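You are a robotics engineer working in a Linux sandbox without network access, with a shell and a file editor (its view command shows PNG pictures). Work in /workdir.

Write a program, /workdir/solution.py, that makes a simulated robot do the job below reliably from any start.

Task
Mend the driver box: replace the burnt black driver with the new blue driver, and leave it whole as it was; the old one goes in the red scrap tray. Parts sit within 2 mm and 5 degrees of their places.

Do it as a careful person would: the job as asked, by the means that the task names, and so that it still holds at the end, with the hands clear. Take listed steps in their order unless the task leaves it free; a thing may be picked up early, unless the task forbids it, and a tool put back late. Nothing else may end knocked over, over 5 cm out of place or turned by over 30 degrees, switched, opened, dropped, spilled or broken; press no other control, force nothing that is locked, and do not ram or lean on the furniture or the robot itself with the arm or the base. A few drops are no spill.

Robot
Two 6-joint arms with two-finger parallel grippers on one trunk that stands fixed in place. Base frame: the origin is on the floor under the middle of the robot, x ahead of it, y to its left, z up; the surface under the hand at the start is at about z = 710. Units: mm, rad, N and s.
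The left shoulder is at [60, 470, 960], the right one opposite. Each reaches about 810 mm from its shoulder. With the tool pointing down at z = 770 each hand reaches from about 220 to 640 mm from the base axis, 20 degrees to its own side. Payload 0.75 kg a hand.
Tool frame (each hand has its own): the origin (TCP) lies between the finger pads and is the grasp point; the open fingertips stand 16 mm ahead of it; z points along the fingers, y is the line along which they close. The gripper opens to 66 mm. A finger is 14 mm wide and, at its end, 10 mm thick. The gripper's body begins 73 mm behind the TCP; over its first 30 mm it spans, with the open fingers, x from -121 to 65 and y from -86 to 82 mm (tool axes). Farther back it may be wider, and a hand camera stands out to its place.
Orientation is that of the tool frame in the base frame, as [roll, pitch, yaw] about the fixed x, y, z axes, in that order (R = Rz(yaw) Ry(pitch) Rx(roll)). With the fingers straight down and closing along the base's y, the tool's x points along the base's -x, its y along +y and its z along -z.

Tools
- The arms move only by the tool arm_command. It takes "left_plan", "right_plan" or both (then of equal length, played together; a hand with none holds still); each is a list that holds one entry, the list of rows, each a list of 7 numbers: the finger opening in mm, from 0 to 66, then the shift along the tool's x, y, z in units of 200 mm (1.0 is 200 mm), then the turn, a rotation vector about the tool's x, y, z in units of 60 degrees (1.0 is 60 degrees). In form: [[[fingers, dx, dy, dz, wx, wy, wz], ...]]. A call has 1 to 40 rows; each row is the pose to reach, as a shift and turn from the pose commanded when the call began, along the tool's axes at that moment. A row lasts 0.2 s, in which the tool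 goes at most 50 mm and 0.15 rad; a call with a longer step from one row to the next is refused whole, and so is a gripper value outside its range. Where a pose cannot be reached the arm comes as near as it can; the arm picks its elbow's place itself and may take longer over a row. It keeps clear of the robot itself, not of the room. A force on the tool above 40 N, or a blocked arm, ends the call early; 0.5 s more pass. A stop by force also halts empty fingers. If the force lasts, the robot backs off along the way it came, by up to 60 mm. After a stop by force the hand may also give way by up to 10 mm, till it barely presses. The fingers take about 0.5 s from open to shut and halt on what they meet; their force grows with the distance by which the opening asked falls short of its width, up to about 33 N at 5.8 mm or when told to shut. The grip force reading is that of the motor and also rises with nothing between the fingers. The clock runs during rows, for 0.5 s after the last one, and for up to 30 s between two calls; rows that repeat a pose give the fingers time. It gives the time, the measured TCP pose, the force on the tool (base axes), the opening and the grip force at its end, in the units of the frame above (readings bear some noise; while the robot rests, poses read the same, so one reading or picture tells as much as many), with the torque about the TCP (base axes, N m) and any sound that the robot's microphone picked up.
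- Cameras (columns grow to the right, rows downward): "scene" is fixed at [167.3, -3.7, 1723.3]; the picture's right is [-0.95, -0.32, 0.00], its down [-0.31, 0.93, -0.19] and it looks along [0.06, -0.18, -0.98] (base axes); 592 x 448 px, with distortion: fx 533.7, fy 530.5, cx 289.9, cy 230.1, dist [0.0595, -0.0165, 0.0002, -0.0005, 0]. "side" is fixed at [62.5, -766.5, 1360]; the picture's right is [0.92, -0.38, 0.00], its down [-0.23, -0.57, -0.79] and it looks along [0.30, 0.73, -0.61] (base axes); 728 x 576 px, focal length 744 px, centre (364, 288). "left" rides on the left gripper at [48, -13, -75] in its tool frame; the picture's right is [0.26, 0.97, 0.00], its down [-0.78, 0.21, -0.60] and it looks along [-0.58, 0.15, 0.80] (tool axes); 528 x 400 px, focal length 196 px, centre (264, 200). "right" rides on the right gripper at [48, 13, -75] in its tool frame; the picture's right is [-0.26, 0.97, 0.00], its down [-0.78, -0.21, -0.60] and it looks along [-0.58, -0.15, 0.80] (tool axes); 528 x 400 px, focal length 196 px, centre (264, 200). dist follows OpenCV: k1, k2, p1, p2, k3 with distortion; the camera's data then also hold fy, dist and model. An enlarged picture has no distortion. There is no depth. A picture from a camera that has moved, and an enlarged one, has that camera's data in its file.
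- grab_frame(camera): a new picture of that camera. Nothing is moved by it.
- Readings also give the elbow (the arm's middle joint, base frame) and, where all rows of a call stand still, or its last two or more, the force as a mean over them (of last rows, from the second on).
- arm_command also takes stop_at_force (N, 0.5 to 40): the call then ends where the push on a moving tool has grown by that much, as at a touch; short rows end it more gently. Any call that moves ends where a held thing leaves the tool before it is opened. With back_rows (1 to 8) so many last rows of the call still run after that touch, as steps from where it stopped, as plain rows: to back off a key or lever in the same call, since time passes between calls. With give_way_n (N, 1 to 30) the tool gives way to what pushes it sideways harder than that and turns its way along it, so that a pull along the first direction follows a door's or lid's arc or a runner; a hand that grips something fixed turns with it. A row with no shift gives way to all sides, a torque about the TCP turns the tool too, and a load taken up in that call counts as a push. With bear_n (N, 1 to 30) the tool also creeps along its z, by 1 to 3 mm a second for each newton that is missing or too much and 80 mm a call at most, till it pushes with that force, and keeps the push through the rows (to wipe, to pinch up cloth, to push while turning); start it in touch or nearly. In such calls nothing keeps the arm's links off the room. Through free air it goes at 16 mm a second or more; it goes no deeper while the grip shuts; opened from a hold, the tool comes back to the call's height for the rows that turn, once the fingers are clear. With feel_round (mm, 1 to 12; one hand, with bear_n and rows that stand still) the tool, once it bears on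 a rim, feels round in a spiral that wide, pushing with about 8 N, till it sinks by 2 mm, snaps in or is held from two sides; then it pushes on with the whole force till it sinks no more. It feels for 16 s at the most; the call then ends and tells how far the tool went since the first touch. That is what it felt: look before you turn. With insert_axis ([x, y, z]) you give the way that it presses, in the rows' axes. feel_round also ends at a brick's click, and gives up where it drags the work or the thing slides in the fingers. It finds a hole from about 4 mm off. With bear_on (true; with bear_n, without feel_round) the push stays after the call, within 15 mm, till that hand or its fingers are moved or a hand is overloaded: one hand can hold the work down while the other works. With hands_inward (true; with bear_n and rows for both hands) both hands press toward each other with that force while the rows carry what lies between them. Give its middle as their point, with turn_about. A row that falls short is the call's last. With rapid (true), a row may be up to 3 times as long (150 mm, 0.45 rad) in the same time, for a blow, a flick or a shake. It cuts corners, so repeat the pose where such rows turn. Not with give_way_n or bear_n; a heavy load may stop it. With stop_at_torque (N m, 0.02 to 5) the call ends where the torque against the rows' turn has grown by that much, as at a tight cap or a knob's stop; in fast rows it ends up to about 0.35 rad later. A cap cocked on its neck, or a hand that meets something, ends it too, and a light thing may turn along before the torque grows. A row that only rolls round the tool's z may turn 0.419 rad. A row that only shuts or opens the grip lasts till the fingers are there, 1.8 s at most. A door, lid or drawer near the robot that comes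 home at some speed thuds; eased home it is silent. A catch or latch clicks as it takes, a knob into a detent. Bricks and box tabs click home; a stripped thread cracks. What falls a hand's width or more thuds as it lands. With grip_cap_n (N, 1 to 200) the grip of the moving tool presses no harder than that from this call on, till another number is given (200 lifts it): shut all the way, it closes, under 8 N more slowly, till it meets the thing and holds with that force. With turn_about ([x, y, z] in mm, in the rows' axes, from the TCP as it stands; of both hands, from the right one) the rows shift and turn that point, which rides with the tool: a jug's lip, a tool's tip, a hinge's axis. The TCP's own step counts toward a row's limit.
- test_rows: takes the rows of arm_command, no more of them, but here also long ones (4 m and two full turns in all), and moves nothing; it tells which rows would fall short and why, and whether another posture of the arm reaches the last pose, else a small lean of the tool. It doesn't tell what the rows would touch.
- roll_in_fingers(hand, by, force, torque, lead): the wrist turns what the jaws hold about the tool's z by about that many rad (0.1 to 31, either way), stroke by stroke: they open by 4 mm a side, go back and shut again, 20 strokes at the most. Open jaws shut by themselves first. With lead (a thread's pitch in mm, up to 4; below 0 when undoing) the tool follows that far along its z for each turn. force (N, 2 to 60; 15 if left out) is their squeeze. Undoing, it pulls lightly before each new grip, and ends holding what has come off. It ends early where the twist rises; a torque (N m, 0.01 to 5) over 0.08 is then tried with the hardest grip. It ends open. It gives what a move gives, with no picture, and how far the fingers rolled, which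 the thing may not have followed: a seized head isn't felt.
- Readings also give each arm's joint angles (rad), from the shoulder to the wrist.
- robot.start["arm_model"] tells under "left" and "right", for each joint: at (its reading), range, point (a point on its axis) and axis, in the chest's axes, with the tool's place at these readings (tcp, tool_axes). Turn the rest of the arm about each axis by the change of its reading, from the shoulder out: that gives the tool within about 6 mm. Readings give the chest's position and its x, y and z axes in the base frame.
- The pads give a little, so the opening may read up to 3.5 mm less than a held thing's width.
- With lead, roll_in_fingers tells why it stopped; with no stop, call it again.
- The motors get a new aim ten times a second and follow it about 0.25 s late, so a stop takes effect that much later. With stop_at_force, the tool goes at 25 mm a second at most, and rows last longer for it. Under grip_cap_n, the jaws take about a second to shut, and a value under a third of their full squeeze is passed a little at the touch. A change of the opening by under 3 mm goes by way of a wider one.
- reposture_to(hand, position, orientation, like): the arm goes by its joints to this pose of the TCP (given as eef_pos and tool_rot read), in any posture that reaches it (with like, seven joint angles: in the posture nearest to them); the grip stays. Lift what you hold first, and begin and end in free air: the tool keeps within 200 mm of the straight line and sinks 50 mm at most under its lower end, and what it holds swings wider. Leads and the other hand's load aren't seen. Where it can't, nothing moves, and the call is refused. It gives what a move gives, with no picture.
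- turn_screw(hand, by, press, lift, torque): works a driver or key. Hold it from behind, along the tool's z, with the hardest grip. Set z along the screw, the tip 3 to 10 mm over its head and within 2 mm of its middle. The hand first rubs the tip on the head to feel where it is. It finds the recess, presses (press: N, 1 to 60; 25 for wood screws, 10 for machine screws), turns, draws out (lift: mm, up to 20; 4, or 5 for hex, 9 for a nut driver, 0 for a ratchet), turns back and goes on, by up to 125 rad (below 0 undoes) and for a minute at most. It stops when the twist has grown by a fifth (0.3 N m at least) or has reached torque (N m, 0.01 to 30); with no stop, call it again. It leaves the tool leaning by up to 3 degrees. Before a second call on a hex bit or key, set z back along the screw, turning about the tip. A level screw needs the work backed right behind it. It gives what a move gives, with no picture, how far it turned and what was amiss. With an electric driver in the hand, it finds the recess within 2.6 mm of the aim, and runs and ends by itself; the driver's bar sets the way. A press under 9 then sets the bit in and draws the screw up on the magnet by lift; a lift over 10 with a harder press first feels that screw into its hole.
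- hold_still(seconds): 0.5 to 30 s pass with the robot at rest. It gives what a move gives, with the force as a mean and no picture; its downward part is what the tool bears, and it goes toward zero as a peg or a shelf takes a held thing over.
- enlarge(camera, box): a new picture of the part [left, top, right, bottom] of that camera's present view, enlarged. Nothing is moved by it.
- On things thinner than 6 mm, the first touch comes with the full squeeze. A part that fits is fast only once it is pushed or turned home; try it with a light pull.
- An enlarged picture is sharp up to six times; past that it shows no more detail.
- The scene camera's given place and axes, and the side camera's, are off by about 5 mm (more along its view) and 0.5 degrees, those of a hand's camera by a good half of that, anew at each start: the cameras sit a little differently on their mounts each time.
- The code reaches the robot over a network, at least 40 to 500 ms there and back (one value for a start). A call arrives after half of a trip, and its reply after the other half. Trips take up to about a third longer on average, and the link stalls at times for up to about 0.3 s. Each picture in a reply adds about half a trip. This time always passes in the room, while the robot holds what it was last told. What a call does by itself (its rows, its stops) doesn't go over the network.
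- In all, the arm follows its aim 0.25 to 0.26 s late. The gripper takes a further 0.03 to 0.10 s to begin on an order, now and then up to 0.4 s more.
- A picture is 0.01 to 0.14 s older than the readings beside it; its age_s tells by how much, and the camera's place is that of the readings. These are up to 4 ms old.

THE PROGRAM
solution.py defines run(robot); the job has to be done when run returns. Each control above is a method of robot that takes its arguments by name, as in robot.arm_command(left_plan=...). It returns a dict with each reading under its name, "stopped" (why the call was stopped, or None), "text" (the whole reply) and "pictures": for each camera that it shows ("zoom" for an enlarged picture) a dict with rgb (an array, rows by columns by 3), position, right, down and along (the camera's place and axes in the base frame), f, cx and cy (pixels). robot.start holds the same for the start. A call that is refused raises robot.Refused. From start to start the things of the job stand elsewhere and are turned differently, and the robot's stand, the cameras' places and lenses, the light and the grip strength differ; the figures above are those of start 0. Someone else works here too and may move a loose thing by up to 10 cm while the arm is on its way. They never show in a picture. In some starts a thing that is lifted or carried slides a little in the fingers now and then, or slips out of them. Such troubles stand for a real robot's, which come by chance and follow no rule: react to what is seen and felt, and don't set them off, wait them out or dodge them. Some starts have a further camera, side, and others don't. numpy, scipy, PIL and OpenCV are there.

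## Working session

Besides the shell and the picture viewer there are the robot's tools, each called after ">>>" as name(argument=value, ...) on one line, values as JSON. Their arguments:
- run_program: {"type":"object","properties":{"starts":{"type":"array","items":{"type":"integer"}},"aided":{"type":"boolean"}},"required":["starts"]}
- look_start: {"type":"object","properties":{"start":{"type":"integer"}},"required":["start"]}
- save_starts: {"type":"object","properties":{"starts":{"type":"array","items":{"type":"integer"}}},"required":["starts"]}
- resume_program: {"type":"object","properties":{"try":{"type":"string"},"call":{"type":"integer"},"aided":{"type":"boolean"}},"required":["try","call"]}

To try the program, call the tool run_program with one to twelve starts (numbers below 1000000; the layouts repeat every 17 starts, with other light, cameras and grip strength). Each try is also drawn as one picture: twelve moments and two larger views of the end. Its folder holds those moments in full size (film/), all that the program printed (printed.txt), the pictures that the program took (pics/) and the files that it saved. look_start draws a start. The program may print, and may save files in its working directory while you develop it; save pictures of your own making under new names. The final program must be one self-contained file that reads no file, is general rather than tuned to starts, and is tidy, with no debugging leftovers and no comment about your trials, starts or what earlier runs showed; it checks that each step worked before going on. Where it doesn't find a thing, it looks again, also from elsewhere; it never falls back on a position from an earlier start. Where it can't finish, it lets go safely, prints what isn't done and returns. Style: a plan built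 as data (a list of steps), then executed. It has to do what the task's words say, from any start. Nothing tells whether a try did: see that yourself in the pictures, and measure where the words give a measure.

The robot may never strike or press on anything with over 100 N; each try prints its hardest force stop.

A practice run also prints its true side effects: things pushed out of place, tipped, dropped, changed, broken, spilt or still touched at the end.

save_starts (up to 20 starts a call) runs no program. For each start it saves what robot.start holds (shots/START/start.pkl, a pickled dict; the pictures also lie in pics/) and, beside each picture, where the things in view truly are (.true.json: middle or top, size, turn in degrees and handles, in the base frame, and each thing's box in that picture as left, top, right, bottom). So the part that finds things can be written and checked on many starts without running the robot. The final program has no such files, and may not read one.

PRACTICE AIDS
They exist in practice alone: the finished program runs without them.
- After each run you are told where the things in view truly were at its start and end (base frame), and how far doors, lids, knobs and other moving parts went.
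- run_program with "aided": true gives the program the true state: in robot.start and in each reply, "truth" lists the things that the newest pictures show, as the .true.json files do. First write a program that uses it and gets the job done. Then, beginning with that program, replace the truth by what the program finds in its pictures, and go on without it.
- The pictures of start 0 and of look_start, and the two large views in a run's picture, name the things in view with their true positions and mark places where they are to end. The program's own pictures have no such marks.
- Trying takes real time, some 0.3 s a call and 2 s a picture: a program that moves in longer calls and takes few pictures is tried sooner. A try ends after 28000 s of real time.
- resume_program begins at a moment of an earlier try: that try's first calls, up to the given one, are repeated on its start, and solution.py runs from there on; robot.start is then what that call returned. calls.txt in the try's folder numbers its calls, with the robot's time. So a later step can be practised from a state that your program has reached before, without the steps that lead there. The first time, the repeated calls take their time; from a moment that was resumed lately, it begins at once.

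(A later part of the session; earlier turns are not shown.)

```bash
cd /workdir && cat src/h_*.py
```

```text
# ---------------------------------------------------------------- finding the things

ALL_ROUND = np.radians(np.arange(-180, 180, 6))
WHOLE_BENCH = (460, 0), (290, 430)
HALF_TURN = flat_pose(0, 0, 0, np.pi)


class FixedCamera:
    def __init__(self, robot, name):
        self.robot, self.name = robot, name
        self.view = View(robot.start["pictures"][name])

    def look(self, points=None):
        if points is None:
            return View(self.robot.grab_frame(camera=self.name)["pictures"][self.name])
        return View(enlarged(self.robot, self.name, self.view, points))


def around(point, radius):
    return point + radius * np.vstack([np.eye(3), -np.eye(3)])


def on_level(T, z):
    return flat_pose(*T[:2, 3], z, yaw_of(T))


def level_by(hand, seen, true):
    """Set a hand's height and lean right by a thing whose own are known. Gives the thing's pose."""
    change = true @ inverse(seen)
    slide = (hand.pose - change @ hand.pose)[:3, 3] * (1, 1, 0)
    hand.correct(shifted(change, slide))
    return shifted(true, slide)


def merit(fit):
    """The edge points that agree with the picture, less those that don't."""
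    return fit.count * (2 - 1 / max(fit.share, 0.1))


def fit_slotted(shape, T, views, reaches, leeway, others=(), pivot=None):
    """fit_shape for the hood, whose slots are easily taken for their neighbours."""
    best = fit_shape(shape, T, views, reaches, leeway, others, T, pivot)
    for step in (10, 10, -10, -10):
        other = fit_shape(shape, best.pose @ pose((0, step, 0)), views, reaches[-3:], leeway, others, T, pivot)
        best = max(best, other, key=merit)
    return best


def fit_box(bench, view, T, reaches, pivot=None):
    closed = bench.hood.plugged
    others = bench.bodies(bench.hood if closed else None)[1:]
    fitting, shape = (fit_slotted, CLOSED_BOX) if closed else (fit_shape, box_shape(bench.slots))
    leeway = [12] * 3 + [0.06] * 3 if pivot is not None else [12, 12, 2, 0.01, 0.01, 0.08]
    return fitting(shape, T, [view], reaches, leeway, others, pivot=pivot)


def find_box(bench, view, middle, reach, pivot=None):
    """Search a region for the box; None if it isn't there. A box that is known is taken to have turned little."""
    yaws = ALL_ROUND if bench.box is None else yaw_of(bench.box) + ALL_ROUND[np.abs(ALL_ROUND) < 1.2]
    rough = find_pattern(BOX_PATTERN, view, BOARD_Z, middle, reach, yaws, bench.held(), 3, 6.0)
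    reaches = (16, 12, 8, 5, 3, 2) + ((1,) if pivot is not None else ())
    best = max((fit_box(bench, view, T, reaches, pivot) for score, T in rough), key=merit)
    return best if best.share > 0.55 and best.count > 30 else None


def see_box(bench, hand, view, reaches=(8, 5, 3, 2, 1, 0.6)):
    """Find the box from a hand, and set right whichever of the two is off. Gives the view as corrected."""
    fingers = hand.pose
    fit = fit_box(bench, view, bench.box, reaches, fingers[:3, 3])
    if fit.share < 0.7 or fit.count < 60:
        view = hand.look()
        fit = find_box(bench, view, bench.box[:2, 3], (140, 140), fingers[:3, 3])
        if fit is None:
            raise Trouble("the box is not where it was")
    change = bench.box @ inverse(fit.pose)
    off = twist_between(fingers, change @ fingers)
    if length(off[:2]) < 25 and abs(off[5]) < 0.14:
        hand.correct(change)
    else:
        bench.box = level_by(hand, fit.pose, on_level(fit.pose, BOARD_Z))
    return view.carried(hand.pose @ inverse(fingers))


def find_flat(bench, wanted, views, middle, reach, yaws=ALL_ROUND[:30]):
    """Where on the table a pattern is, by the view that shows it best; None if it is nowhere in the region."""
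    found = [find_pattern(wanted, view, TABLE_Z, middle, reach, yaws, bench.bodies())[0] for view in views]
    score, T = max(found, key=lambda entry: entry[0])
    return T if score > 0.35 else None


def bare_table(bench, view):
    """Spots near the box at which the view shows the plain table, which is what most of its surroundings show."""
    steps = np.arange(-350, 351, 35.0)
    spots = np.array([bench.box[:2, 3] + step for step in product(steps, steps)])
    spots = spots[spots[:, 0] > 215]
    angles = np.radians(range(0, 360, 45))
    ring_points = np.vstack([(0, 0), 30 * np.stack([np.cos(angles), np.sin(angles)], 1)])
    pixels = view.project(np.dstack([spots[:, None] + ring_points, np.full((len(spots), 9), TABLE_Z)]))[0]
    colours = np.log(view.sample(pixels, 1.0) + 10)
    shown = view.inside(pixels).all(1)
    near = shown & (np.linalg.norm(spots - bench.box[:2, 3], axis=1) < 230)
    bright = colours[near].reshape(-1, 3)
    excess = colours - np.median(bright[bright.mean(1) > np.median(bright.mean(1))], axis=0)
    light = excess.mean(-1)
    alike = (light > -0.5) & (np.abs(excess - light[..., None]).max(-1) < 0.075)
    return spots[shown & alike.all(1)]


def driver_spots(bench, part, view):
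    """Points at which a view may show a loose driver, on the table or on the box, with how sure each is."""
    return [(sure, point) for z in (TABLE_Z, BOARD_Z)
            for sure, point in small_spots(view, part.colours[0], z + 14, bench.bodies(part))
            if abs(bench.support(point) - z) < 10 and 150 < point[0] < 760 and abs(point[1]) < 520]


def rate_fits(bench, part, view, point, guesses, leeway, slide):
    """Fits of a driver that begin at the likeliest guesses, each with its quality (up to 2)."""
    others = bench.bodies(part)
    likeness = Likeness(view, point, 22, part.colours, others)
    rated = sorted((likeness.rate(part.shape, T, slide) for T in guesses), key=lambda entry: -entry[0])
    fits = [fit_shape(part.shape, T, [view], (3, 2, 1.2, 0.8, 0.5), leeway, others) for _, T in rated[:4]]
    return [(likeness.rate(part.shape, fit.pose)[0] + fit.share, fit) for fit in fits]


def fit_driver(bench, part, view, point, guesses, leeway, slide=False):
    quality, best = max(rate_fits(bench, part, view, point, guesses, leeway, slide), key=lambda entry: entry[0])
    return best.pose if quality > 1.1 and best.count > 15 else None


def driver_at(bench, part, view, point):
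    """The pose of a driver that lies loose at a point of a close view; None if there is none."""
    z = bench.support(point)
    guesses = [flat_pose(*point[:2], z, yaw) @ rest for yaw in np.radians(range(0, 360, 15)) for rest in part.rests]
    if part.pose is not None:
        guesses.append(shifted(part.pose, (point - apply(part.pose, part.shape.middle)) * (1, 1, 0)))
    return fit_driver(bench, part, view, point, guesses, (6, 6, 2, 0.015, 0.015, 0.2), True)


def find_driver(bench, part, camera, near, reach):
    """Look closely at a point, then at each likely spot within reach of it."""

    def nearest_spots(view, point, within):
        spots = [(length(spot - point) / reach - sure, k, spot) for k, (sure, spot) in
                 enumerate(driver_spots(bench, part, view)) if length((spot - point)[:2]) < within]
        return [spot for *_, spot in sorted(spots)]

    def look_closely(point):
        view = camera.look(around(point, 42))
        for spot in nearest_spots(view, point, 42)[:2]:
            found = driver_at(bench, part, view, spot)
            if found is not None:
                return found

    found = look_closely(near) if part.pose is not None else None
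    for spot in nearest_spots(camera.look(), near, reach)[:5] if found is None else ():
        found = look_closely(spot)
        if found is not None:
            break
    return found


def find_hood(bench, camera, near, reach):
    """The pose of the hood where it stands on the table; of its two likenesses the one nearer to the last."""
    view, hood = camera.look(), bench.hood
    others, leeway = bench.bodies(hood), (12, 12, 6, 0.05, 0.05, 0.08)
    fits = [fit_slotted(HOOD, hood.pose, [view], (8, 5, 3, 2, 1), leeway, others)] if hood.pose is not None else []
    if not fits or fits[0].share < 0.75 or fits[0].count < 150:
        rough = find_pattern(HOOD_PATTERN, view, TABLE_Z, near[:2], (reach, reach), ALL_ROUND[:30], others, 3)
        fits += [fit_slotted(HOOD, T, [view], (12, 8, 5, 3, 2, 1), leeway, others) for _, T in rough]
    best = max(fits, key=merit)
    if best.share < 0.6 or best.count < 40:
        return None
    return best.pose if best.pose[:3, 0] @ hood.last_pose[:3, 0] > 0 else best.pose @ HALF_TURN


def find_loose(bench, part, camera, reach):
    """Look for a loose part within reach of where it last was, and note its pose. Tells whether it is there."""
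    near = apply(part.last_pose, part.shape.middle)
    if part is bench.hood:
        seen = find_hood(bench, camera, near, reach)
    else:
        seen = find_driver(bench, part, camera, near, reach)
    if seen is None:
        return False
    rest = max(part.rests, key=lambda rest: rest[2, :3] @ seen[2, :3])
    resting_pose = on_level(seen @ inverse(rest), bench.support(apply(seen, part.shape.middle))) @ rest
    if resting_pose[2, :3] @ seen[2, :3] > np.cos(0.16) and abs(resting_pose[2, 3] - seen[2, 3]) < 12:
        seen = level_by(camera, seen, resting_pose) if isinstance(camera, Hand) else resting_pose
    part.pose = part.last_pose = seen
    return True


def see_hold(bench, part, view):
    """Measure how a part sits in the fingers, between which it may have slid and swung."""
    fingers = part.hand.pose
    T, others = fingers @ part.hold, bench.bodies(part)
    if part is bench.hood:
        leeway = (3, 3, 4, 0.05, 0.05, 0.03)
        fits = [fit_slotted(HOOD, T, [view], (4, 2, 1, 0.6), leeway, others)]
        if fits[0].share < 0.75:
            fits += [fit_slotted(HOOD, fingers @ pose((0, 0, sunk), turn((0, swung, 0))) @ part.hold, [view],
                                 (8, 5, 3, 2, 1, 0.6), leeway, others) for sunk in (0, 6) for swung in (-0.15, 0, 0.15)]
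        best = max(fits, key=merit)
        seen = best.pose if best.share > 0.55 and best.count > 60 else None
    else:
        point, leeway = apply(T, part.shape.middle), (2, 2, 2, 0.05, 0.05, 0.05)
        seen = fit_driver(bench, part, view, point, [T], leeway)
        if seen is None:
            slips = product((-4, -2, 0, 2, 4), (-3, 0, 3, 6, 9), np.radians(range(-36, 37, 9)))
            guesses = [fingers @ pose((x, 0, z + 11), turn((0, swung, 0))) @ pose((0, 0, -11)) @ part.hold
                       for x, z, swung in slips]
            seen = fit_driver(bench, part, view, point, guesses, leeway)
    if seen is None:
        raise Trouble(f"the {part.name} sits badly in the fingers")
    part.hold = inverse(fingers) @ seen


def see_slots(bench, hand):
    """Tell which way round the open box stands, by its yellow marks, and which driver is the burnt one."""
    view = hand.look()
    full = box_shape(("good",) * 4)
    likeness = Likeness(view, bench.box[:3, 3], 80, (YELLOW,))
    if likeness.rate(full, bench.box @ HALF_TURN)[0] > likeness.rate(full, bench.box)[0]:
        bench.box, bench.hood.home = bench.box @ HALF_TURN, HALF_TURN @ bench.hood.home
    view = see_box(bench, hand, view)
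    seats = [pose((0, y, SEAT_Z)) for y in SLOTS]
    blue = [Likeness(view, apply(bench.box @ seat, NEW_DRIVER.middle), 16, (BLUE,)).rate(NEW_DRIVER, bench.box @ seat)[0]
            for seat in seats]
    least, *others = np.argsort(blue)
    if blue[least] > 0.4 * blue[others[0]] or blue[others[0]] < 0.2:
        raise Trouble("it is not clear which driver is the burnt one")
    bench.slots = tuple(None if k == least else "good" for k in range(4))
    bench.burnt.home = bench.spare.home = seats[least]
    bench.burnt.plugged = True
```

```bash
cd /workdir && cat src/i_*.py; cat exp/spy.py exp/rp.py exp/ld.py exp/ed.py show.sh
```

```text
# ---------------------------------------------------------------- handling


def moved(A, B):
    twist = twist_between(A, B)
    return length(twist[:3]) > 12 or length(twist[3:]) > 0.15


class Job:
    def __init__(self, robot):
        self.hands = [Hand(robot, side) for side in ("left", "right")]
        self.cameras = [FixedCamera(robot, name) for name in ("scene", "side") if name in robot.start["pictures"]]
        self.bench = Bench()

    # ------------------------------------------------------------ going about

    def load(self, hand):
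        """The part that a hand holds. One that has left the fingers is noted as lost."""
        for part in self.bench.parts:
            if part.hand is hand:
                if hand.width > part.grasp.width - 5:
                    return part
                part.last_pose, part.hand, part.pose = hand.pose @ part.hold, None, None
                raise Trouble(f"the {part.name} slipped out of the fingers")

    def go(self, hand, goal, opening=None):
        hand.move(*plan_way(self.bench, hand, goal, self.load(hand), opening), opening=opening)
        self.load(hand)

    def park(self, hand):
        side = 1 if hand.side == "left" else -1
        place = pose((300, 340 * side, 1020), pointing_down(-side * np.radians(50), np.radians(25)))
        if length((hand.pose - place)[:3, 3]) > 45:
            self.go(hand, place)

    def travel(self, hand, goal, opening=None):
        """Take a hand to a pose, with the other one out of the way."""
        self.park(self.hands[hand is self.hands[0]])
        self.go(hand, goal, opening)

    def look_from_above(self, point, distance, facing=None):
        free = [hand for hand in self.hands if not self.load(hand)]
        hand, lookout = plan_lookout(self.bench, free, point, distance, facing)
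        self.travel(hand, lookout, OPEN)
        return hand

    # ------------------------------------------------------------ looking

    def survey(self):
        """Find the box, sight each free hand on it, and find the trays, the leaflet and the bare table."""
        bench = self.bench
        for hand in self.hands:
            self.park(hand)
        for camera in self.cameras + self.hands:
            views = [camera.look()]
            fit = find_box(bench, views[0], *WHOLE_BENCH)
            if fit is not None:
                break
        else:
            raise Trouble("the box is nowhere to be seen")
        bench.box = on_level(fit.pose, BOARD_Z)
        bench.table = bare_table(bench, views[0])
        for hand in self.hands:
            if not self.load(hand):
                self.travel(hand, plan_lookout(bench, [hand], bench.box[:3, 3], 280, 0.0)[1], OPEN)
                if not hand.fingers_found:
                    hand.find_fingers()
                views.append(see_box(bench, hand, hand.look()))
        bench.scrap_tray = bench.spares_tray = bench.leaflet = None
        bench.scrap_tray = find_flat(bench, SCRAP_PATTERN, views, *WHOLE_BENCH)
        bench.spares_tray = find_flat(bench, SPARES_PATTERN, views, *WHOLE_BENCH)
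        bench.leaflet = find_flat(bench, LEAFLET_PATTERN, views, *WHOLE_BENCH, np.radians(range(-45, 46, 3)))

    def search(self, part):
        """Find a part whose place isn't known: with the fixed cameras, then with the hands from place to place."""
        bench = self.bench
        if part.last_pose is None:
            part.last_pose = bench.box
        for hand in self.hands:
            self.park(hand)
        if any(find_loose(bench, part, camera, 450) for camera in self.cameras):
            return
        for x, y, facing in ((0, 0, None), (60, 0, np.pi / 2), (60, 0, -np.pi / 2), (0, 180, None), (0, -180, None)):
            point = np.array([*(part.last_pose[:2, 3] + (x, y)), TABLE_Z])
            if find_loose(bench, part, self.look_from_above(point, 260, facing), 450):
                return
        raise Trouble(f"the {part.name} is nowhere to be seen")

    def observe(self, hand, part):
        """Renew a part's pose from a hand that is near it."""
        if part.plugged:
            see_box(self.bench, hand, hand.look())
        elif not find_loose(self.bench, part, hand, 140):
            part.pose = None
            raise Trouble(f"the {part.name} is not where it was")

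    def offset(self, part):
        """Measure how far a held part is from its home, along and about the box's axes."""
        bench, hand = self.bench, part.hand
        self.load(hand)
        if part is bench.hood:
            view = hand.look()
        else:
            nearby = apply(bench.box @ part.home, list(product((-25, 45), (-45, 45), (0, 20))))
            view = hand.look(np.vstack([nearby, apply(bench.pose_of(part), part.shape.corners)]))
        see_hold(bench, part, view)
        see_box(bench, hand, view, (5, 3, 2, 1, 0.6))
        return twist_between(part.home, inverse(bench.box) @ bench.pose_of(part))

    # ------------------------------------------------------------ taking and leaving

    def reach_for(self, part, hand, grasp):
        """Bring the open fingers round a part. Tells whether it lay where it was thought to."""
        expected = self.bench.pose_of(part)
        self.travel(hand, raised(expected @ grasp.pose, 60), grasp.opening)
        self.observe(hand, part)
        if not moved(expected, self.bench.pose_of(part)):
            hand.move(raised(self.bench.pose_of(part) @ grasp.pose, 24), pace=12)
            self.observe(hand, part)
        if moved(expected, self.bench.pose_of(part)):
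            return False
        hand.descend(self.bench.pose_of(part) @ grasp.pose)
        return True

    def take(self, part, hand, grasp):
        hand.grip(SHUT)
        if not -4 < hand.width - grasp.width < 2:
            width = hand.width
            self.withdraw(hand, grasp.opening)
            raise Trouble(f"the fingers shut to {width:.0f} mm, which is not on the {part.name}")
        resting_at = self.bench.pose_of(part)
        if part.plugged:
            self.unplug(part, hand, grasp)
        part.hand, part.grasp, part.plugged, part.pose = hand, grasp, False, None
        part.hold = inverse(grasp.pose)
        hand.move(raised(resting_at @ grasp.pose, 40), pace=10, touching=True)
        self.load(hand)

    def unplug(self, part, hand, grasp):
        """Pull harder bit by bit, so that the hand doesn't fly up when the part lets go."""
        gripped = hand.pose
        for pull in (4, 6, 8, 10, 13, 17, 22):
            hand.move(raised(gripped, 1), pace=4, push=pull, touching=True)
            if hand.width < grasp.width - 5:
                break
            if "pop" in hand.heard or hand.pose[2, 3] > gripped[2, 3] + 8:
                return
        self.withdraw(hand, grasp.opening)
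        raise Trouble(f"the {part.name} did not come off")

    def withdraw(self, hand, opening):
        hand.grip(opening)
        hand.move(raised(hand.pose, 45), pace=10, touching=True)

    def let_go(self, part):
        hand = part.hand
        part.pose = part.last_pose = self.bench.pose_of(part)
        part.hand = None
        self.withdraw(hand, part.grasp.opening)

    def set_down(self, part, place):
        """Lower a held part till the surface bears it, and let go."""
        hand = part.hand
        goal = place @ inverse(part.hold)
        hand.move(raised(goal, 12), pace=10)
        for depth in (4, 9, 14, 19):
            hand.move(raised(goal, -depth), pace=4, touching=True)
            self.load(hand)
            if hand.pose[2, 3] > goal[2, 3] - depth + 2.5:
                break
        self.let_go(part)

    def plug_in(self, part):
        """Lower a held part onto its home till it touches squarely, then push till it clicks."""
        bench, hand = self.bench, part.hand

        def over_home(x, y, z):
            return bench.box @ pose((x, y, z)) @ part.home @ inverse(part.hold)

        lead = np.zeros(2)
        for _ in range(8):
            hand.move(over_home(*lead, part.touch + 9), pace=8)
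            hand.move(over_home(*lead, part.touch - 2), pace=4, touching=True)
            heard = hand.heard
            miss = self.offset(part)
            if np.all(np.abs(miss[[0, 1, 3, 4, 5]]) < part.leeway):
                for push in (8, 13, 19):
                    hand.move(over_home(*miss[:2], 0), pace=4, push=-push, touching=True)
                    if "snap" in heard:
                        break
                    heard += hand.heard
                hand.ease()
                if "snap" in heard + hand.heard and self.offset(part)[2] < 1.5:
                    return self.let_go(part)
            lead -= 0.7 * np.clip(miss[:2], -3, 3)
        raise Trouble(f"the {part.name} does not go in")

    def check_seated(self, part, hand):
        bench = self.bench
        view = see_box(bench, hand, hand.look())
        fitting = fit_slotted if part is bench.hood else fit_shape
        fit = fitting(part.shape, bench.box @ part.home, [view], (3, 2, 1, 0.6), [2] * 3 + [0.04] * 3, bench.bodies(part))
        off = twist_between(bench.box @ part.home, fit.pose)
        if fit.share < 0.55 or length(off[:3]) > 2 or length(off[3:]) > np.radians(5):
            raise Trouble(f"the {part.name} does not sit in its place")
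        part.plugged = True

    def bring(self, part, goals, plug=False, before_leaving=None):
        """Carry a part to one of the places that goals() gives with their costs, changing the grip if need be."""
        bench = self.bench
        for _ in range(10):
            if bench.pose_of(part) is None:
                self.search(part)
            hand, grasp, place, final = plan_carry(bench, self.hands, part, *goals(), plug)
            if not part.hand:
                if self.reach_for(part, hand, grasp):
                    self.take(part, hand, grasp)
                    if part is not bench.burnt:
                        see_hold(bench, part, hand.look(apply(bench.pose_of(part), part.shape.corners * 1.5)))
                continue
            self.travel(hand, raised(place @ inverse(part.hold), part.hover))
            if final and plug:
                self.offset(part)
                if moved(place, bench.box @ part.home):
                    continue
                self.plug_in(part)
                return self.check_seated(part, hand)
            if final and before_leaving and not before_leaving(hand):
                continue
            self.set_down(part, place)
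            self.observe(hand, part)
            if final:
                return
        raise Trouble(f"the {part.name} did not get to its place")

    # ------------------------------------------------------------ the steps

    def look_round(self):
        self.survey()
        self.search(self.bench.spare)

    def take_hood_off(self):
        bench = self.bench

        def goals():
            places = free_places(bench, bench.hood, most=60)
            if not places:
                raise Trouble("the table has no room for the hood")
            xy = np.array(places)[:, :2, 3]
            to_spare, to_box = (np.linalg.norm(xy - T[:2, 3], axis=1) for T in (bench.spare.last_pose, bench.box))
            return places, np.maximum(0, 190 - to_spare) / 40 + to_box / 300 + np.maximum(0, 170 - abs(xy[:, 1])) / 100

        self.bring(bench.hood, goals)

    def find_burnt_driver(self):
        see_slots(self.bench, self.look_from_above(self.bench.box[:3, 3], 200, yaw_of(self.bench.box)))

    def scrap_burnt_driver(self):
        bench = self.bench

        def goals():
            if bench.scrap_tray is None:
                raise Trouble("the scrap tray is nowhere to be seen")
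            spots = list(product((-12, 0, 12), (-15, 0, 15), np.radians(range(0, 360, 30))))
            return ([bench.scrap_tray @ flat_pose(x, y, TRAY_FLOOR, yaw) for x, y, yaw in spots],
                    [np.hypot(x, y) / 20 for x, y, _ in spots])

        def tray_is_below(hand):
            expected, bench.scrap_tray = bench.scrap_tray, None
            bench.scrap_tray = find_flat(bench, SCRAP_PATTERN, [hand.look()], expected[:2, 3], (140, 140))
            return bench.scrap_tray is not None and length((bench.scrap_tray - expected)[:3, 3]) < 12

        self.bring(bench.burnt, goals, before_leaving=tray_is_below)
        if not over(SCRAP_TRAY, bench.scrap_tray, apply(bench.burnt.pose, BURNT_DRIVER.middle)):
            raise Trouble("the burnt driver is not in the tray")

    def fit_new_driver(self):
        self.bring(self.bench.spare, lambda: ([self.bench.box @ self.bench.spare.home], 0.0), plug=True)

    def put_hood_back(self):
        self.bring(self.bench.hood, lambda: ([self.bench.box @ self.bench.hood.home], 0.0), plug=True)

    def clear_hands(self):
        for hand in self.hands:
            self.park(hand)

    def recover(self):
        for hand in self.hands:
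            try:
                self.load(hand)
            except Trouble as trouble:
                print(trouble)
        self.survey()


PLAN = [("find the box, the trays and the new driver", Job.look_round),
        ("take the hood off and set it down", Job.take_hood_off),
        ("find the burnt driver", Job.find_burnt_driver),
        ("put the burnt driver in the scrap tray", Job.scrap_burnt_driver),
        ("plug the new driver in", Job.fit_new_driver),
        ("put the hood back", Job.put_hood_back),
        ("move the hands clear", Job.clear_hands)]
ATTEMPTS = 3


def run(robot):
    job = Job(robot)
    for number, (words, step) in enumerate(PLAN):
        for attempt in range(ATTEMPTS):
            try:
                if attempt:
                    job.recover()
                step(job)
                print(f"done: {words}")
                break
            except (Trouble, robot.Refused) as trouble:
                print(f"trying to {words}: {trouble}")
        else:
            print("not done: " + "; ".join(words for words, _ in PLAN[number:]))
            return


# ---- dev instrumentation
import pickle,time
np.set_printoptions(precision=2,suppress=True,linewidth=200)
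LOG=[]; HOOK={}
class Spy:
    def __init__(s,r): s.r=r; s.start=r.start; s.Refused=r.Refused; s.n=0; s.t=0; s.truth=r.start.get('truth'); LOG.append(('start',None,dict(r.start)))
    def __getattr__(s,k):
        f=getattr(s.r,k)
        def g(**kw):
            s.n+=1
            try: o=f(**kw)
            except s.Refused as e: LOG.append((k,kw,str(e))); raise
            LOG.append((k,kw,dict(o))); s.t=o.get('time_s',s.t)
            if 'truth' in o: s.truth=o['truth']
            h=[l for l in o['text'].splitlines() if l.startswith('heard')]
            if h or o['stopped']: print('   [%d] %s %s'%(s.n,h,o['stopped']))
            return o
        return g
def tw(t): return '[%.1f %.1f %.1f | %.1f %.1f %.1f]'%(*t[:3],*np.degrees(t[3:]))
def ps(T): return 'None' if T is None else '(%.0f %.0f %.0f y%.0f t%.0f)'%(*T[:3,3],np.degrees(yaw_of(T)),np.degrees(np.arccos(np.clip(T[2,2],-1,1))))
def instrument(robot):
    G=globals()
    def say(*a): print('  %3d %5.1f'%(robot.n,robot.t),*a)
    def wrap(name,after,owner=None):
        f=getattr(owner,name) if owner else G[name]
        def g(*a,**k):
            o=f(*a,**k); after(o,*a,**k)
            if name in HOOK: HOOK[name](robot.n,o,*a,**k)
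            return o
        setattr(owner,name,g) if owner else G.__setitem__(name,g)
    def tr(n): return [(t['centre'],t['yaw']+90,t['tilt']) for t in (robot.truth or []) if t['name']==n and 'centre' in t and not(n=='blue driver' and t['centre'][2]>760 and t['centre'][2]<770)]
    wrap('fit_box',lambda o,b,v,T,*a,**k: say('box fit %.2f %d'%(o.share,o.count),tw(twist_between(T,o.pose))))
    wrap('fit_shape',lambda o,*a,**k: None)
    wrap('fit_slotted',lambda o,sh,T,*a,**k: sh is HOOD and say('hood fit %.2f %d'%(o.share,o.count),tw(twist_between(T,o.pose))))
    wrap('find_pattern',lambda o,w,*a,**k: say('pattern',[n for n in G if G[n] is w][0],[('%.2f'%s,ps(T)) for s,T in o]))
    wrap('rate_fits',lambda o,*a,**k: say('driver fits',['%.2f+%.2f n%d %s'%(q-f.share,f.share,f.count,ps(f.pose)) for q,f in o]))
    wrap('find_loose',lambda o,b,p,c,r: say('loose',p.name,getattr(c,'side',None) or c.name,o,ps(p.pose),tr({'h':'white slotted hood','b':'burnt black driver','n':'blue driver'}[p.name[0]])))
    wrap('see_hold',lambda o,b,p,v: say('hold',tw(twist_between(np.eye(4),p.grasp.pose@p.hold))))
    wrap('plan_carry',lambda c,b,h,p,*a: say('carry',p.name,c.hand.side,'grasp',ps(c.grasp.pose),'firm',c.grasp.firm,'to',ps(c.place),c.final))
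    wrap('offset',lambda o,j,p: say('offset',tw(o)),Job)
    wrap('find_fingers',lambda o,h: say('fingers',h.side,h.fingers_found,h.fingers[:3,3]),Hand)
    wrap('correct',lambda o,h,c: say('bias',h.side,tw(h.bias)),Hand)
    wrap('move',lambda o,h,*P,**k: say('move',h.side[0],len(P),ps(P[-1]),'miss',tw(twist_between(P[-1],h.pose)),'w %.1f'%h.width,k.get('push','')),Hand)
    wrap('see_slots',lambda o,b,h: say('slots',b.slots))
    wrap('bare_table',lambda o,b,v: say('table spots',len(o)))
_run=run
def run(robot):
    robot=Spy(robot); instrument(robot); t0=time.time()
    try: _run(robot)
    finally:
        print('calls',robot.n,'pics',sum(k in('enlarge','grab_frame') for k,_,_ in LOG),'robot time',robot.t,'real %.0f cpu %.0f'%(time.time()-t0,time.process_time()))
        if not HOOK.get('replay'): pickle.dump(LOG,open('log.pkl','wb'))
# replay: exec this, set HOOK[...] then replay('runs/x')
import glob,sys
for f in sorted(glob.glob('/workdir/src/[a-z]_*.py'))+['/workdir/exp/spy.py']: exec(open(f).read())
_s=open('/workdir/exp/pm.py').read(); exec(_s[_s.index('def draw'):])
class End(BaseException): pass
class Replay:
    class Refused(Exception): pass
    def __init__(s,d,stop): s.L=pickle.load(open(d+'/log.pkl','rb')); s.start=s.L[0][2]; s.i=0; s.stop=stop
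    def __getattr__(s,k):
        def g(**kw):
            s.i+=1
            if s.i>=min(len(s.L),s.stop+1): raise End('end')
            n,a,o=s.L[s.i]
            if n!=k or a.get('camera')!=kw.get('camera') or set(a)!=set(kw): raise End('diverged at %d: %s vs %s'%(s.i,n,k))
            if isinstance(o,str): raise s.Refused(o)
            return o
        return g
def replay(d,stop=10**6):
    HOOK['replay']=True
    try: run(Replay(d,stop))
    except End as e: print(e)
import pickle,time,glob,sys
for f in sorted(glob.glob('src/[a-z]_*.py'))+['exp/dev.py']: exec(open(f).read())
_s=open('exp/pm.py').read(); exec(_s[_s.index('def draw'):])
def sub(p,a,b,new):
    s=open(p).read(); i=s.index(a); j=s.index(b,i) if b else len(s); open(p,'w').write(s[:i]+new+s[j:])
def rep(p,a,b):
    s=open(p).read(); assert a in s,a; open(p,'w').write(s.replace(a,b))
#!/bin/bash
# show.sh run from to [pattern to exclude]
awk -v a=$2 -v b=$3 '{n=$1+0; if($1 ~ /^[0-9]+$/) last=n; if(last>=a && last<=b) print}' runs/$1/printed.txt | grep -v "pattern \(SP\|SC\|LE\)\|bias\|${4:-zzzz}" | sed "s/', '[^]]*\]/..]/" | cut -c1-190
```

View /workdir/start0/pics/000_side.png

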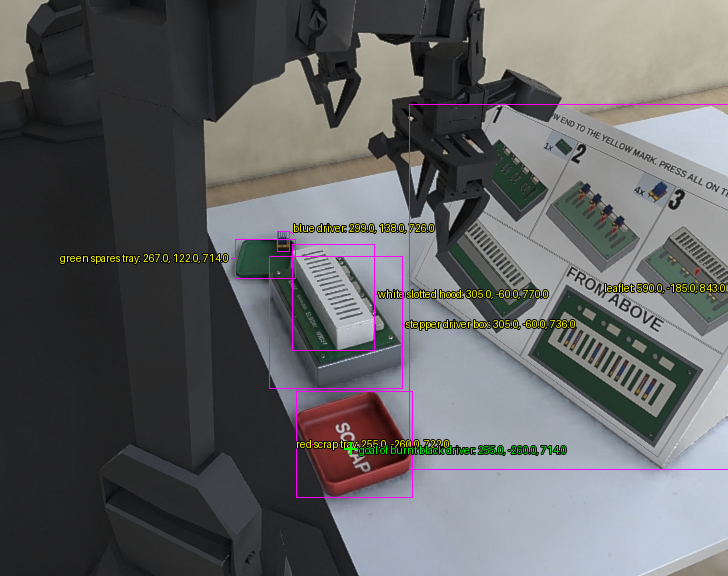

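```bash
cd /workdir && ls runs/013_start0 runs/013_start0/film && cat start0/pics/000_scene.true.json 2>/dev/null | head -60; ls shots | head -50; nproc; free -g
```

```text
runs/013_start0:
calls.txt
film
film.png
log.pkl
pics
printed.txt
solution.py

runs/013_start0/film:
00_0s.png
01_18s.png
02_40s.png
03_62s.png
04_81s.png
05_103s.png
06_122s.png
07_155s.png
08_181s.png
09_240s.png
10_268s.png
11_307s.png
0
1
10
11
12
13
14
15
16
17
18
19
2
20
21
22
23
24
25
26
27
28
29
3
30
31
32
33
4
40
5
57
6
7
74
8
9
2
               total        used        free      shared  buff/cache   available
Mem:               3           0           3           0           0           3
Swap:              0           0           0
```

```bash
cd /workdir && ./show.sh 013_start0 0 140 | head -170
```

```text
    1   5.9 move l 22 (300 340 1020 y130 t155) miss [-1.5 0.5 4.0 | -1.0 -0.9 0.3] w 65.9 
    2  10.4 move r 15 (300 -340 1020 y-130 t155) miss [-0.8 -0.6 2.9 | 0.5 -0.4 0.0] w 66.1 
    3  10.4 pattern BOX_PATTERN [('0.54..]
    3  10.4 box fit 0.95 327 [-1.9 -2.4 3.7 | -0.1 -0.4 0.1]
    3  10.4 box fit 0.16 55 [2.8 2.2 0.2 | 0.0 -0.1 0.2]
    3  10.4 box fit 0.46 167 [-1.8 -16.4 1.4 | -0.0 -0.3 0.1]
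    3  10.4 table spots 116
    4  17.8 move l 22 (232 -32 936 y165 t160) miss [-1.1 0.1 -13.8 | 2.1 -0.8 -0.1] w 65.9 
    5  17.8 fingers left True [ 0.61 -0.81 -3.6 ]
    6  17.8 box fit 0.98 297 [-0.5 6.1 -7.9 | -0.4 3.3 5.5]
    7  25.0 move l 22 (300 340 1020 y130 t155) miss [-0.2 0.1 7.6 | -2.0 -1.3 0.1] w 65.9 
    8  30.7 move r 21 (299 -48 952 y180 t180) miss [-1.2 -0.3 -11.3 | -1.6 -0.2 0.1] w 66.1 
    9  30.7 fingers right True [ 5.19  2.08 -2.23]
   10  30.7 box fit 0.94 456 [-7.2 -3.8 0.9 | 1.1 0.4 2.7]
   11  40.3 move r 21 (300 -340 1020 y-130 t155) miss [0.3 0.7 7.3 | 1.3 -1.3 -0.2] w 66.1 
   13  40.3 driver fits ['0.66+0.79 n138 (302 149 715 y72 t0)..]
   13  40.3 loose new driver scene True (302 149 714 y72 t0) [([299.0, 138.0, 726.0], 72.0, 0)]
done: find the box, the trays and the new driver
   13  40.3 carry hood right grasp (0 0 34 y-90 t180) firm True to (413 -190 710 y0 t0) True
   14  48.5 move r 23 (308 -50 846 y-90 t180) miss [-2.6 -2.7 -9.1 | -1.9 0.1 0.3] w 66.1 
   15  48.5 box fit 0.94 509 [0.4 -4.8 -0.6 | -0.8 -0.1 -0.3]
   16  51.0 move r 1 (308 -50 810 y-90 t180) miss [1.4 2.3 1.3 | 0.2 -0.3 0.0] w 66.1 
   17  51.0 box fit 0.93 529 [0.4 -0.3 -0.3 | 0.1 -0.1 -0.1]
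   18  54.2 move r 1 (308 -50 786 y-90 t180) miss [0.1 0.1 0.2 | 0.1 -0.2 0.1] w 66.1 
   19  55.4 move r 1 (308 -50 786 y-90 t180) miss [-0.5 0.1 -0.1 | -0.0 0.1 0.0] w 66.1 
   [20] ['heard: pop'] None
   21  59.2 move r 1 (309 -50 787 y-90 t180) miss [0.1 0.7 1.7 | 0.2 0.0 0.0] w 47.3 4
   22  61.6 move r 1 (309 -50 787 y-90 t180) miss [0.2 0.8 2.1 | 0.1 0.0 0.0] w 47.3 6
   23  64.4 move r 1 (309 -50 787 y-90 t180) miss [0.1 0.5 0.4 | 0.2 -0.1 -0.0] w 47.3 8
   24  67.4 move r 1 (309 -50 787 y-90 t180) miss [0.4 1.0 2.7 | -0.2 0.2 0.0] w 47.3 10
   25  71.0 move r 1 (309 -50 787 y-90 t180) miss [0.0 0.9 1.7 | 0.0 0.0 0.0] w 47.3 13
   26  75.3 move r 1 (309 -50 787 y-90 t180) miss [0.1 1.0 1.2 | 0.0 0.0 0.0] w 47.3 17
   27  80.5 move r 1 (309 -50 787 y-90 t180) miss [8.1 11.3 21.1 | 2.9 -1.8 -0.2] w 47.3 22
   28  82.1 move r 1 (308 -50 826 y-90 t180) miss [-1.2 1.9 -3.0 | 0.2 -0.0 -0.2] w 47.3 
   29  82.1 hood fit 0.92 483 [-0.8 -1.2 0.1 | -0.3 0.7 -0.3]
   29  82.1 hold [-0.8 -1.2 0.1 | -0.3 0.7 -0.3]
   29  82.1 carry hood right grasp (0 1 34 y-90 t179) firm True to (413 -190 710 y0 t0) True
   30  87.1 move r 10 (414 -189 789 y-90 t179) miss [0.5 0.7 0.1 | 0.3 0.1 0.0] w 47.3 
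   31  89.0 move r 1 (414 -189 756 y-90 t179) miss [-1.1 0.6 -0.2 | 0.0 0.1 0.0] w 47.3 
   32  90.8 move r 1 (414 -189 740 y-90 t179) miss [1.3 1.8 5.0 | 0.3 -0.1 -0.1] w 47.3 
   33  92.0 move r 1 (415 -188 745 y-90 t179) miss [0.1 0.2 0.1 | 0.0 0.0 0.0] w 47.3 
   35  95.8 move r 1 (414 -187 790 y-90 t179) miss [-0.1 0.7 -1.2 | 0.1 -0.0 -0.2] w 65.9 
   36  95.8 hood fit 0.99 423 [0.4 0.8 0.0 | -0.3 0.3 -0.0]
   36  95.8 loose hood right True (415 -188 710 y-0 t0) [([411.0, -197.0, 727.0], 0.0, 0)]
done: take the hood off and set it down
   37 102.7 move r 12 (313 -50 875 y180 t180) miss [0.6 -1.1 -0.6 | -0.3 -0.1 0.2] w 65.9 
   38 102.7 box fit 0.88 277 [2.5 8.3 -0.5 | 0.4 -0.6 0.4]
   38 102.7 slots ('good', None, 'good', 'good')
done: find the burnt driver
   38 102.7 carry burnt driver right grasp (3 0 28 y180 t170) firm True to (260 -250 714 y30 t0) True
   39 106.1 move r 5 (311 -69 843 y-180 t170) miss [0.1 1.8 1.1 | 0.4 0.0 -0.4] w 24.1 
   40 106.1 box fit 0.82 331 [1.5 0.8 0.8 | 0.6 -0.2 -0.2]
   41 108.8 move r 1 (311 -69 807 y-180 t170) miss [0.0 -0.5 -0.7 | -0.1 0.1 0.1] w 24.1 
   42 108.8 box fit 0.87 403 [0.7 -0.2 -0.3 | 0.0 -0.1 -0.1]
   43 112.0 move r 1 (311 -69 783 y-180 t170) miss [-0.0 -0.7 -0.1 | -0.0 0.1 -0.1] w 24.1 
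   44 113.2 move r 1 (311 -70 783 y180 t170) miss [0.9 -0.7 -0.3 | -0.2 -0.3 -0.0] w 24.1 
   46 117.1 move r 1 (312 -69 784 y180 t170) miss [-0.3 0.0 -0.5 | -0.2 -0.1 -0.1] w 11.7 4
   47 119.3 move r 1 (312 -69 784 y180 t170) miss [-0.1 0.1 -0.0 | -0.1 -0.0 -0.1] w 11.6 6
   48 122.0 move r 1 (312 -69 784 y180 t170) miss [0.1 0.3 0.2 | -0.1 -0.1 -0.0] w 11.6 8
   49 125.0 move r 1 (312 -69 784 y180 t170) miss [0.2 0.4 0.6 | -0.1 -0.1 -0.0] w 11.6 10
   50 128.4 move r 1 (312 -69 784 y180 t170) miss [0.3 0.3 0.9 | -0.0 -0.1 -0.2] w 11.6 13
   [51] ['heard: pop'] None
   51 132.4 move r 1 (312 -69 784 y180 t170) miss [1.6 0.7 4.4 | -0.2 0.0 0.1] w 11.6 17
   52 134.3 move r 1 (311 -69 823 y-180 t170) miss [0.4 -0.0 -1.7 | -0.6 0.0 -0.6] w 11.6 
   52 134.3 carry burnt driver right grasp (3 0 28 y180 t170) firm True to (260 -250 714 y30 t0) True
   53 138.9 move r 13 (263 -249 782 y-150 t170) miss [0.5 0.9 1.6 | 0.2 -0.6 -0.3] w 11.6 
   55 141.2 move r 1 (263 -249 754 y-150 t170) miss [0.6 0.4 -0.2 | -0.1 0.1 -0.3] w 11.6 
   56 143.1 move r 1 (263 -249 738 y-150 t170) miss [0.9 0.6 4.1 | 0.2 -0.1 0.3] w 11.6 
   57 144.3 move r 1 (263 -248 742 y-150 t170) miss [0.1 0.2 0.2 | 0.2 -0.1 0.2] w 11.6 
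   59 147.9 move r 1 (264 -248 788 y-150 t170) miss [0.2 0.5 1.5 | -0.1 0.2 0.6] w 23.8 
   60 147.9 driver fits ['0.80+0.96 n90 (260 -250 713 y31 t0)..]
   60 147.9 loose burnt driver right True (260 -250 714 y31 t0) [([260.0, -255.0, 726.0], 31.0, 0)]
done: put the burnt driver in the scrap tray
   60 147.9 carry new driver left grasp (-1 0 28 y180 t170) firm True to (308 -69 755 y0 t0) True
   61 154.8 move r 17 (300 -340 1020 y-130 t155) miss [-1.1 -0.4 3.1 | 0.6 -0.5 0.7] w 23.8 
   62 160.5 move l 21 (302 148 802 y-108 t170) miss [-2.4 0.1 -6.9 | 1.3 -0.7 -0.5] w 24.0 
   63 160.5 driver fits ['0.64+0.88 n312 (294 152 716 y73 t1)..]
   63 160.5 loose new driver left True (293 151 714 y73 t0) [([299.0, 138.0, 726.0], 72.0, 0)]
   64 163.7 move l 1 (292 150 766 y-107 t170) miss [1.7 -2.5 1.3 | -0.1 0.0 -0.2] w 24.0 
   65 163.7 driver fits ['0.63+0.92 n330 (293 151 714 y73 t0)..]
   65 163.7 loose new driver left True (293 151 714 y73 t0) [([299.0, 138.0, 726.0], 72.0, 0)]
   66 167.6 move l 1 (293 150 742 y-107 t170) miss [-0.8 -0.0 -0.2 | -0.3 0.1 0.3] w 23.8 
   67 168.8 move l 1 (292 150 742 y-107 t170) miss [-0.3 0.2 0.3 | 0.3 -0.0 0.2] w 23.7 
   69 171.8 move l 1 (292 150 742 y-107 t170) miss [0.1 -0.1 0.1 | 0.0 0.0 0.0] w 16.5 
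   71 175.6 move l 1 (292 150 787 y-107 t170) miss [-1.1 1.2 -0.9 | 0.4 0.4 -0.1] w 23.7 
trying to plug the new driver in: the fingers shut to 16 mm, which is not on the new driver
   72 181.1 move l 20 (300 340 1020 y130 t155) miss [-1.9 0.4 3.2 | -1.0 -0.4 -0.2] w 23.7 
   73 181.1 pattern BOX_PATTERN [('0.49..]
   73 181.1 box fit 0.81 205 [0.4 0.9 4.4 | -0.2 -0.4 -0.0]
   73 181.1 box fit 0.13 31 [-1.3 -5.8 0.1 | -0.0 -0.0 0.7]
   73 181.1 box fit 0.18 49 [-1.8 -1.1 0.4 | -0.0 -0.1 2.4]
   73 181.1 table spots 110
   74 188.2 move l 22 (237 -31 939 y165 t160) miss [-2.5 0.0 -9.3 | 1.4 -1.1 0.2] w 65.8 
   75 188.2 box fit 0.88 174 [-5.5 -3.4 -2.8 | -1.2 1.3 0.2]
   76 194.9 move l 22 (300 340 1020 y130 t155) miss [1.3 -0.7 6.1 | -1.7 -1.2 0.2] w 65.8 
   77 200.7 move r 21 (300 -43 953 y180 t180) miss [-1.0 1.6 -7.9 | -1.2 -0.7 -0.3] w 65.7 
   78 200.7 box fit 0.82 268 [-6.2 -6.4 1.7 | -1.0 -0.0 0.4]
   78 200.7 carry new driver left grasp (-1 0 28 y180 t170) firm True to (310 -66 755 y0 t0) True
   79 211.8 move r 21 (300 -340 1020 y-130 t155) miss [-1.1 0.7 4.9 | 1.0 -1.1 0.2] w 65.7 
   80 217.4 move l 20 (293 150 802 y-107 t170) miss [-0.9 0.6 -4.4 | 1.2 -0.6 -0.3] w 24.5 
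   81 217.4 driver fits ['0.64+0.88 n325 (293 153 716 y73 t2)..]
   81 217.4 loose new driver left True (291 151 714 y73 t0) [([297.0, 139.0, 726.0], 72.0, 0)]
   82 221.4 move l 1 (291 151 766 y-107 t170) miss [1.2 -2.1 1.3 | -0.5 0.1 -0.1] w 24.5 
   83 221.4 driver fits ['0.65+0.92 n349 (292 152 713 y73 t0)..]
   83 221.4 loose new driver left True (292 152 714 y73 t0) [([297.0, 139.0, 726.0], 72.0, 0)]
   84 225.9 move l 1 (292 151 742 y-107 t170) miss [-0.6 0.7 0.1 | 0.1 -0.0 0.2] w 24.3 
   85 227.1 move l 1 (291 152 742 y-107 t170) miss [0.2 -0.1 0.1 | 0.1 -0.0 -0.2] w 24.2 
   87 230.2 move l 1 (292 151 742 y-107 t170) miss [0.1 -0.1 0.1 | 0.0 0.0 0.0] w 16.8 
   89 234.1 move l 1 (292 151 788 y-107 t170) miss [-0.7 -0.0 -0.9 | 0.4 0.4 -0.1] w 23.8 
trying to plug the new driver in: the fingers shut to 17 mm, which is not on the new driver
   90 239.6 move l 20 (300 340 1020 y130 t155) miss [-1.4 0.5 1.4 | -0.8 -0.1 -0.0] w 23.8 
   91 239.6 pattern BOX_PATTERN [('0.49..]
   91 239.6 box fit 0.81 204 [0.4 0.8 4.2 | -0.2 -0.4 0.0]
   91 239.6 box fit 0.12 29 [-1.3 -5.8 0.1 | -0.0 -0.0 0.8]
   91 239.6 box fit 0.17 46 [-1.9 -1.0 0.4 | -0.0 -0.1 2.5]
   91 239.6 table spots 109
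   92 246.8 move l 22 (237 -31 939 y165 t160) miss [-1.7 -0.1 -5.1 | 1.0 -1.2 0.2] w 65.8 
   93 246.8 box fit 0.86 164 [-4.6 -3.8 -2.8 | -1.3 1.8 -0.1]
   94 253.4 move l 22 (300 340 1020 y130 t155) miss [0.4 -1.0 3.6 | -1.5 -0.6 -0.2] w 65.8 
   95 259.1 move r 21 (300 -43 953 y180 t180) miss [-0.2 -0.4 -7.2 | -1.1 -0.1 -0.1] w 65.7 
   96 259.1 box fit 0.85 277 [-0.2 0.1 -0.4 | -0.4 -0.1 -0.0]
   96 259.1 carry new driver left grasp (-1 0 28 y180 t170) firm True to (310 -66 755 y0 t0) True
   97 268.2 move r 21 (300 -340 1020 y-130 t155) miss [-0.3 0.4 4.3 | 0.8 -0.6 -0.2] w 65.7 
   98 273.9 move l 20 (292 151 802 y-107 t170) miss [-0.5 -1.1 -2.2 | 0.7 -0.9 -0.2] w 23.6 
   99 273.9 driver fits ['0.70+0.91 n256 (267 134 715 y71 t1)..]
   99 273.9 loose new driver left True (265 133 714 y71 t0) [([271.0, 122.0, 726.0], 70.0, 0)]
   99 273.9 carry new driver left grasp (1 -1 29 y90 t175) firm False to (380 93 710 y180 t0) False
  100 282.6 move l 11 (267 134 803 y161 t175) miss [1.6 -2.3 1.4 | -0.3 -0.2 0.1] w 23.6 
  101 282.6 driver fits ['0.70+0.97 n274 (269 126 714 y71 t1)..]
  101 282.6 loose new driver left True (270 126 714 y71 t0) [([271.0, 122.0, 726.0], 70.0, 0)]
  102 286.2 move l 1 (271 127 767 y161 t175) miss [-1.2 0.9 -1.1 | 0.4 0.2 -0.2] w 23.6 
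  103 286.2 driver fits ['0.67+0.93 n262 (270 126 714 y71 t0)..]
  103 286.2 loose new driver left True (270 126 714 y71 t0) [([271.0, 122.0, 726.0], 70.0, 0)]
  104 289.9 move l 1 (272 127 743 y161 t175) miss [-0.0 -3.0 4.5 | -0.8 -0.0 0.1] w 23.7 
  105 291.3 move l 1 (272 127 755 y161 t175) miss [-0.7 3.6 -5.8 | 0.8 0.3 -0.2] w 23.5 
  106 292.7 move l 1 (272 129 740 y161 t175) miss [0.6 -2.8 7.4 | -0.7 0.0 -0.4] w 23.3 
  107 293.9 move l 1 (272 127 755 y161 t175) miss [-0.4 2.5 -2.5 | 0.6 0.1 0.3] w 23.6 
  108 295.7 move l 1 (271 130 737 y161 t175) miss [1.5 -7.7 7.7 | -1.6 -0.4 0.1] w 24.2 
  109 297.1 move l 1 (272 127 755 y161 t175) miss [0.5 3.1 -2.7 | 0.6 -0.0 0.2] w 24.1 
  110 298.9 move l 1 (270 132 736 y161 t175) miss [0.2 1.8 1.6 | 0.3 0.6 -0.2] w 24.3 
  111 300.2 move l 1 (271 134 737 y161 t174) miss [-0.1 0.0 0.1 | 0.0 0.0 0.0] w 24.3 
  113 303.2 move l 1 (270 134 738 y161 t174) miss [0.0 0.0 0.0 | 0.0 0.0 0.0] w 22.7 
  115 307.3 move l 1 (271 133 783 y161 t175) miss [0.3 1.1 -2.4 | 0.4 -0.3 0.0] w 24.3 
trying to plug the new driver in: the fingers shut to 23 mm, which is not on the new driver
not done: plug the new driver in; put the hood back; move the hands clear
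calls 115 pics 29 robot time 307.3 real 329 cpu 37
```

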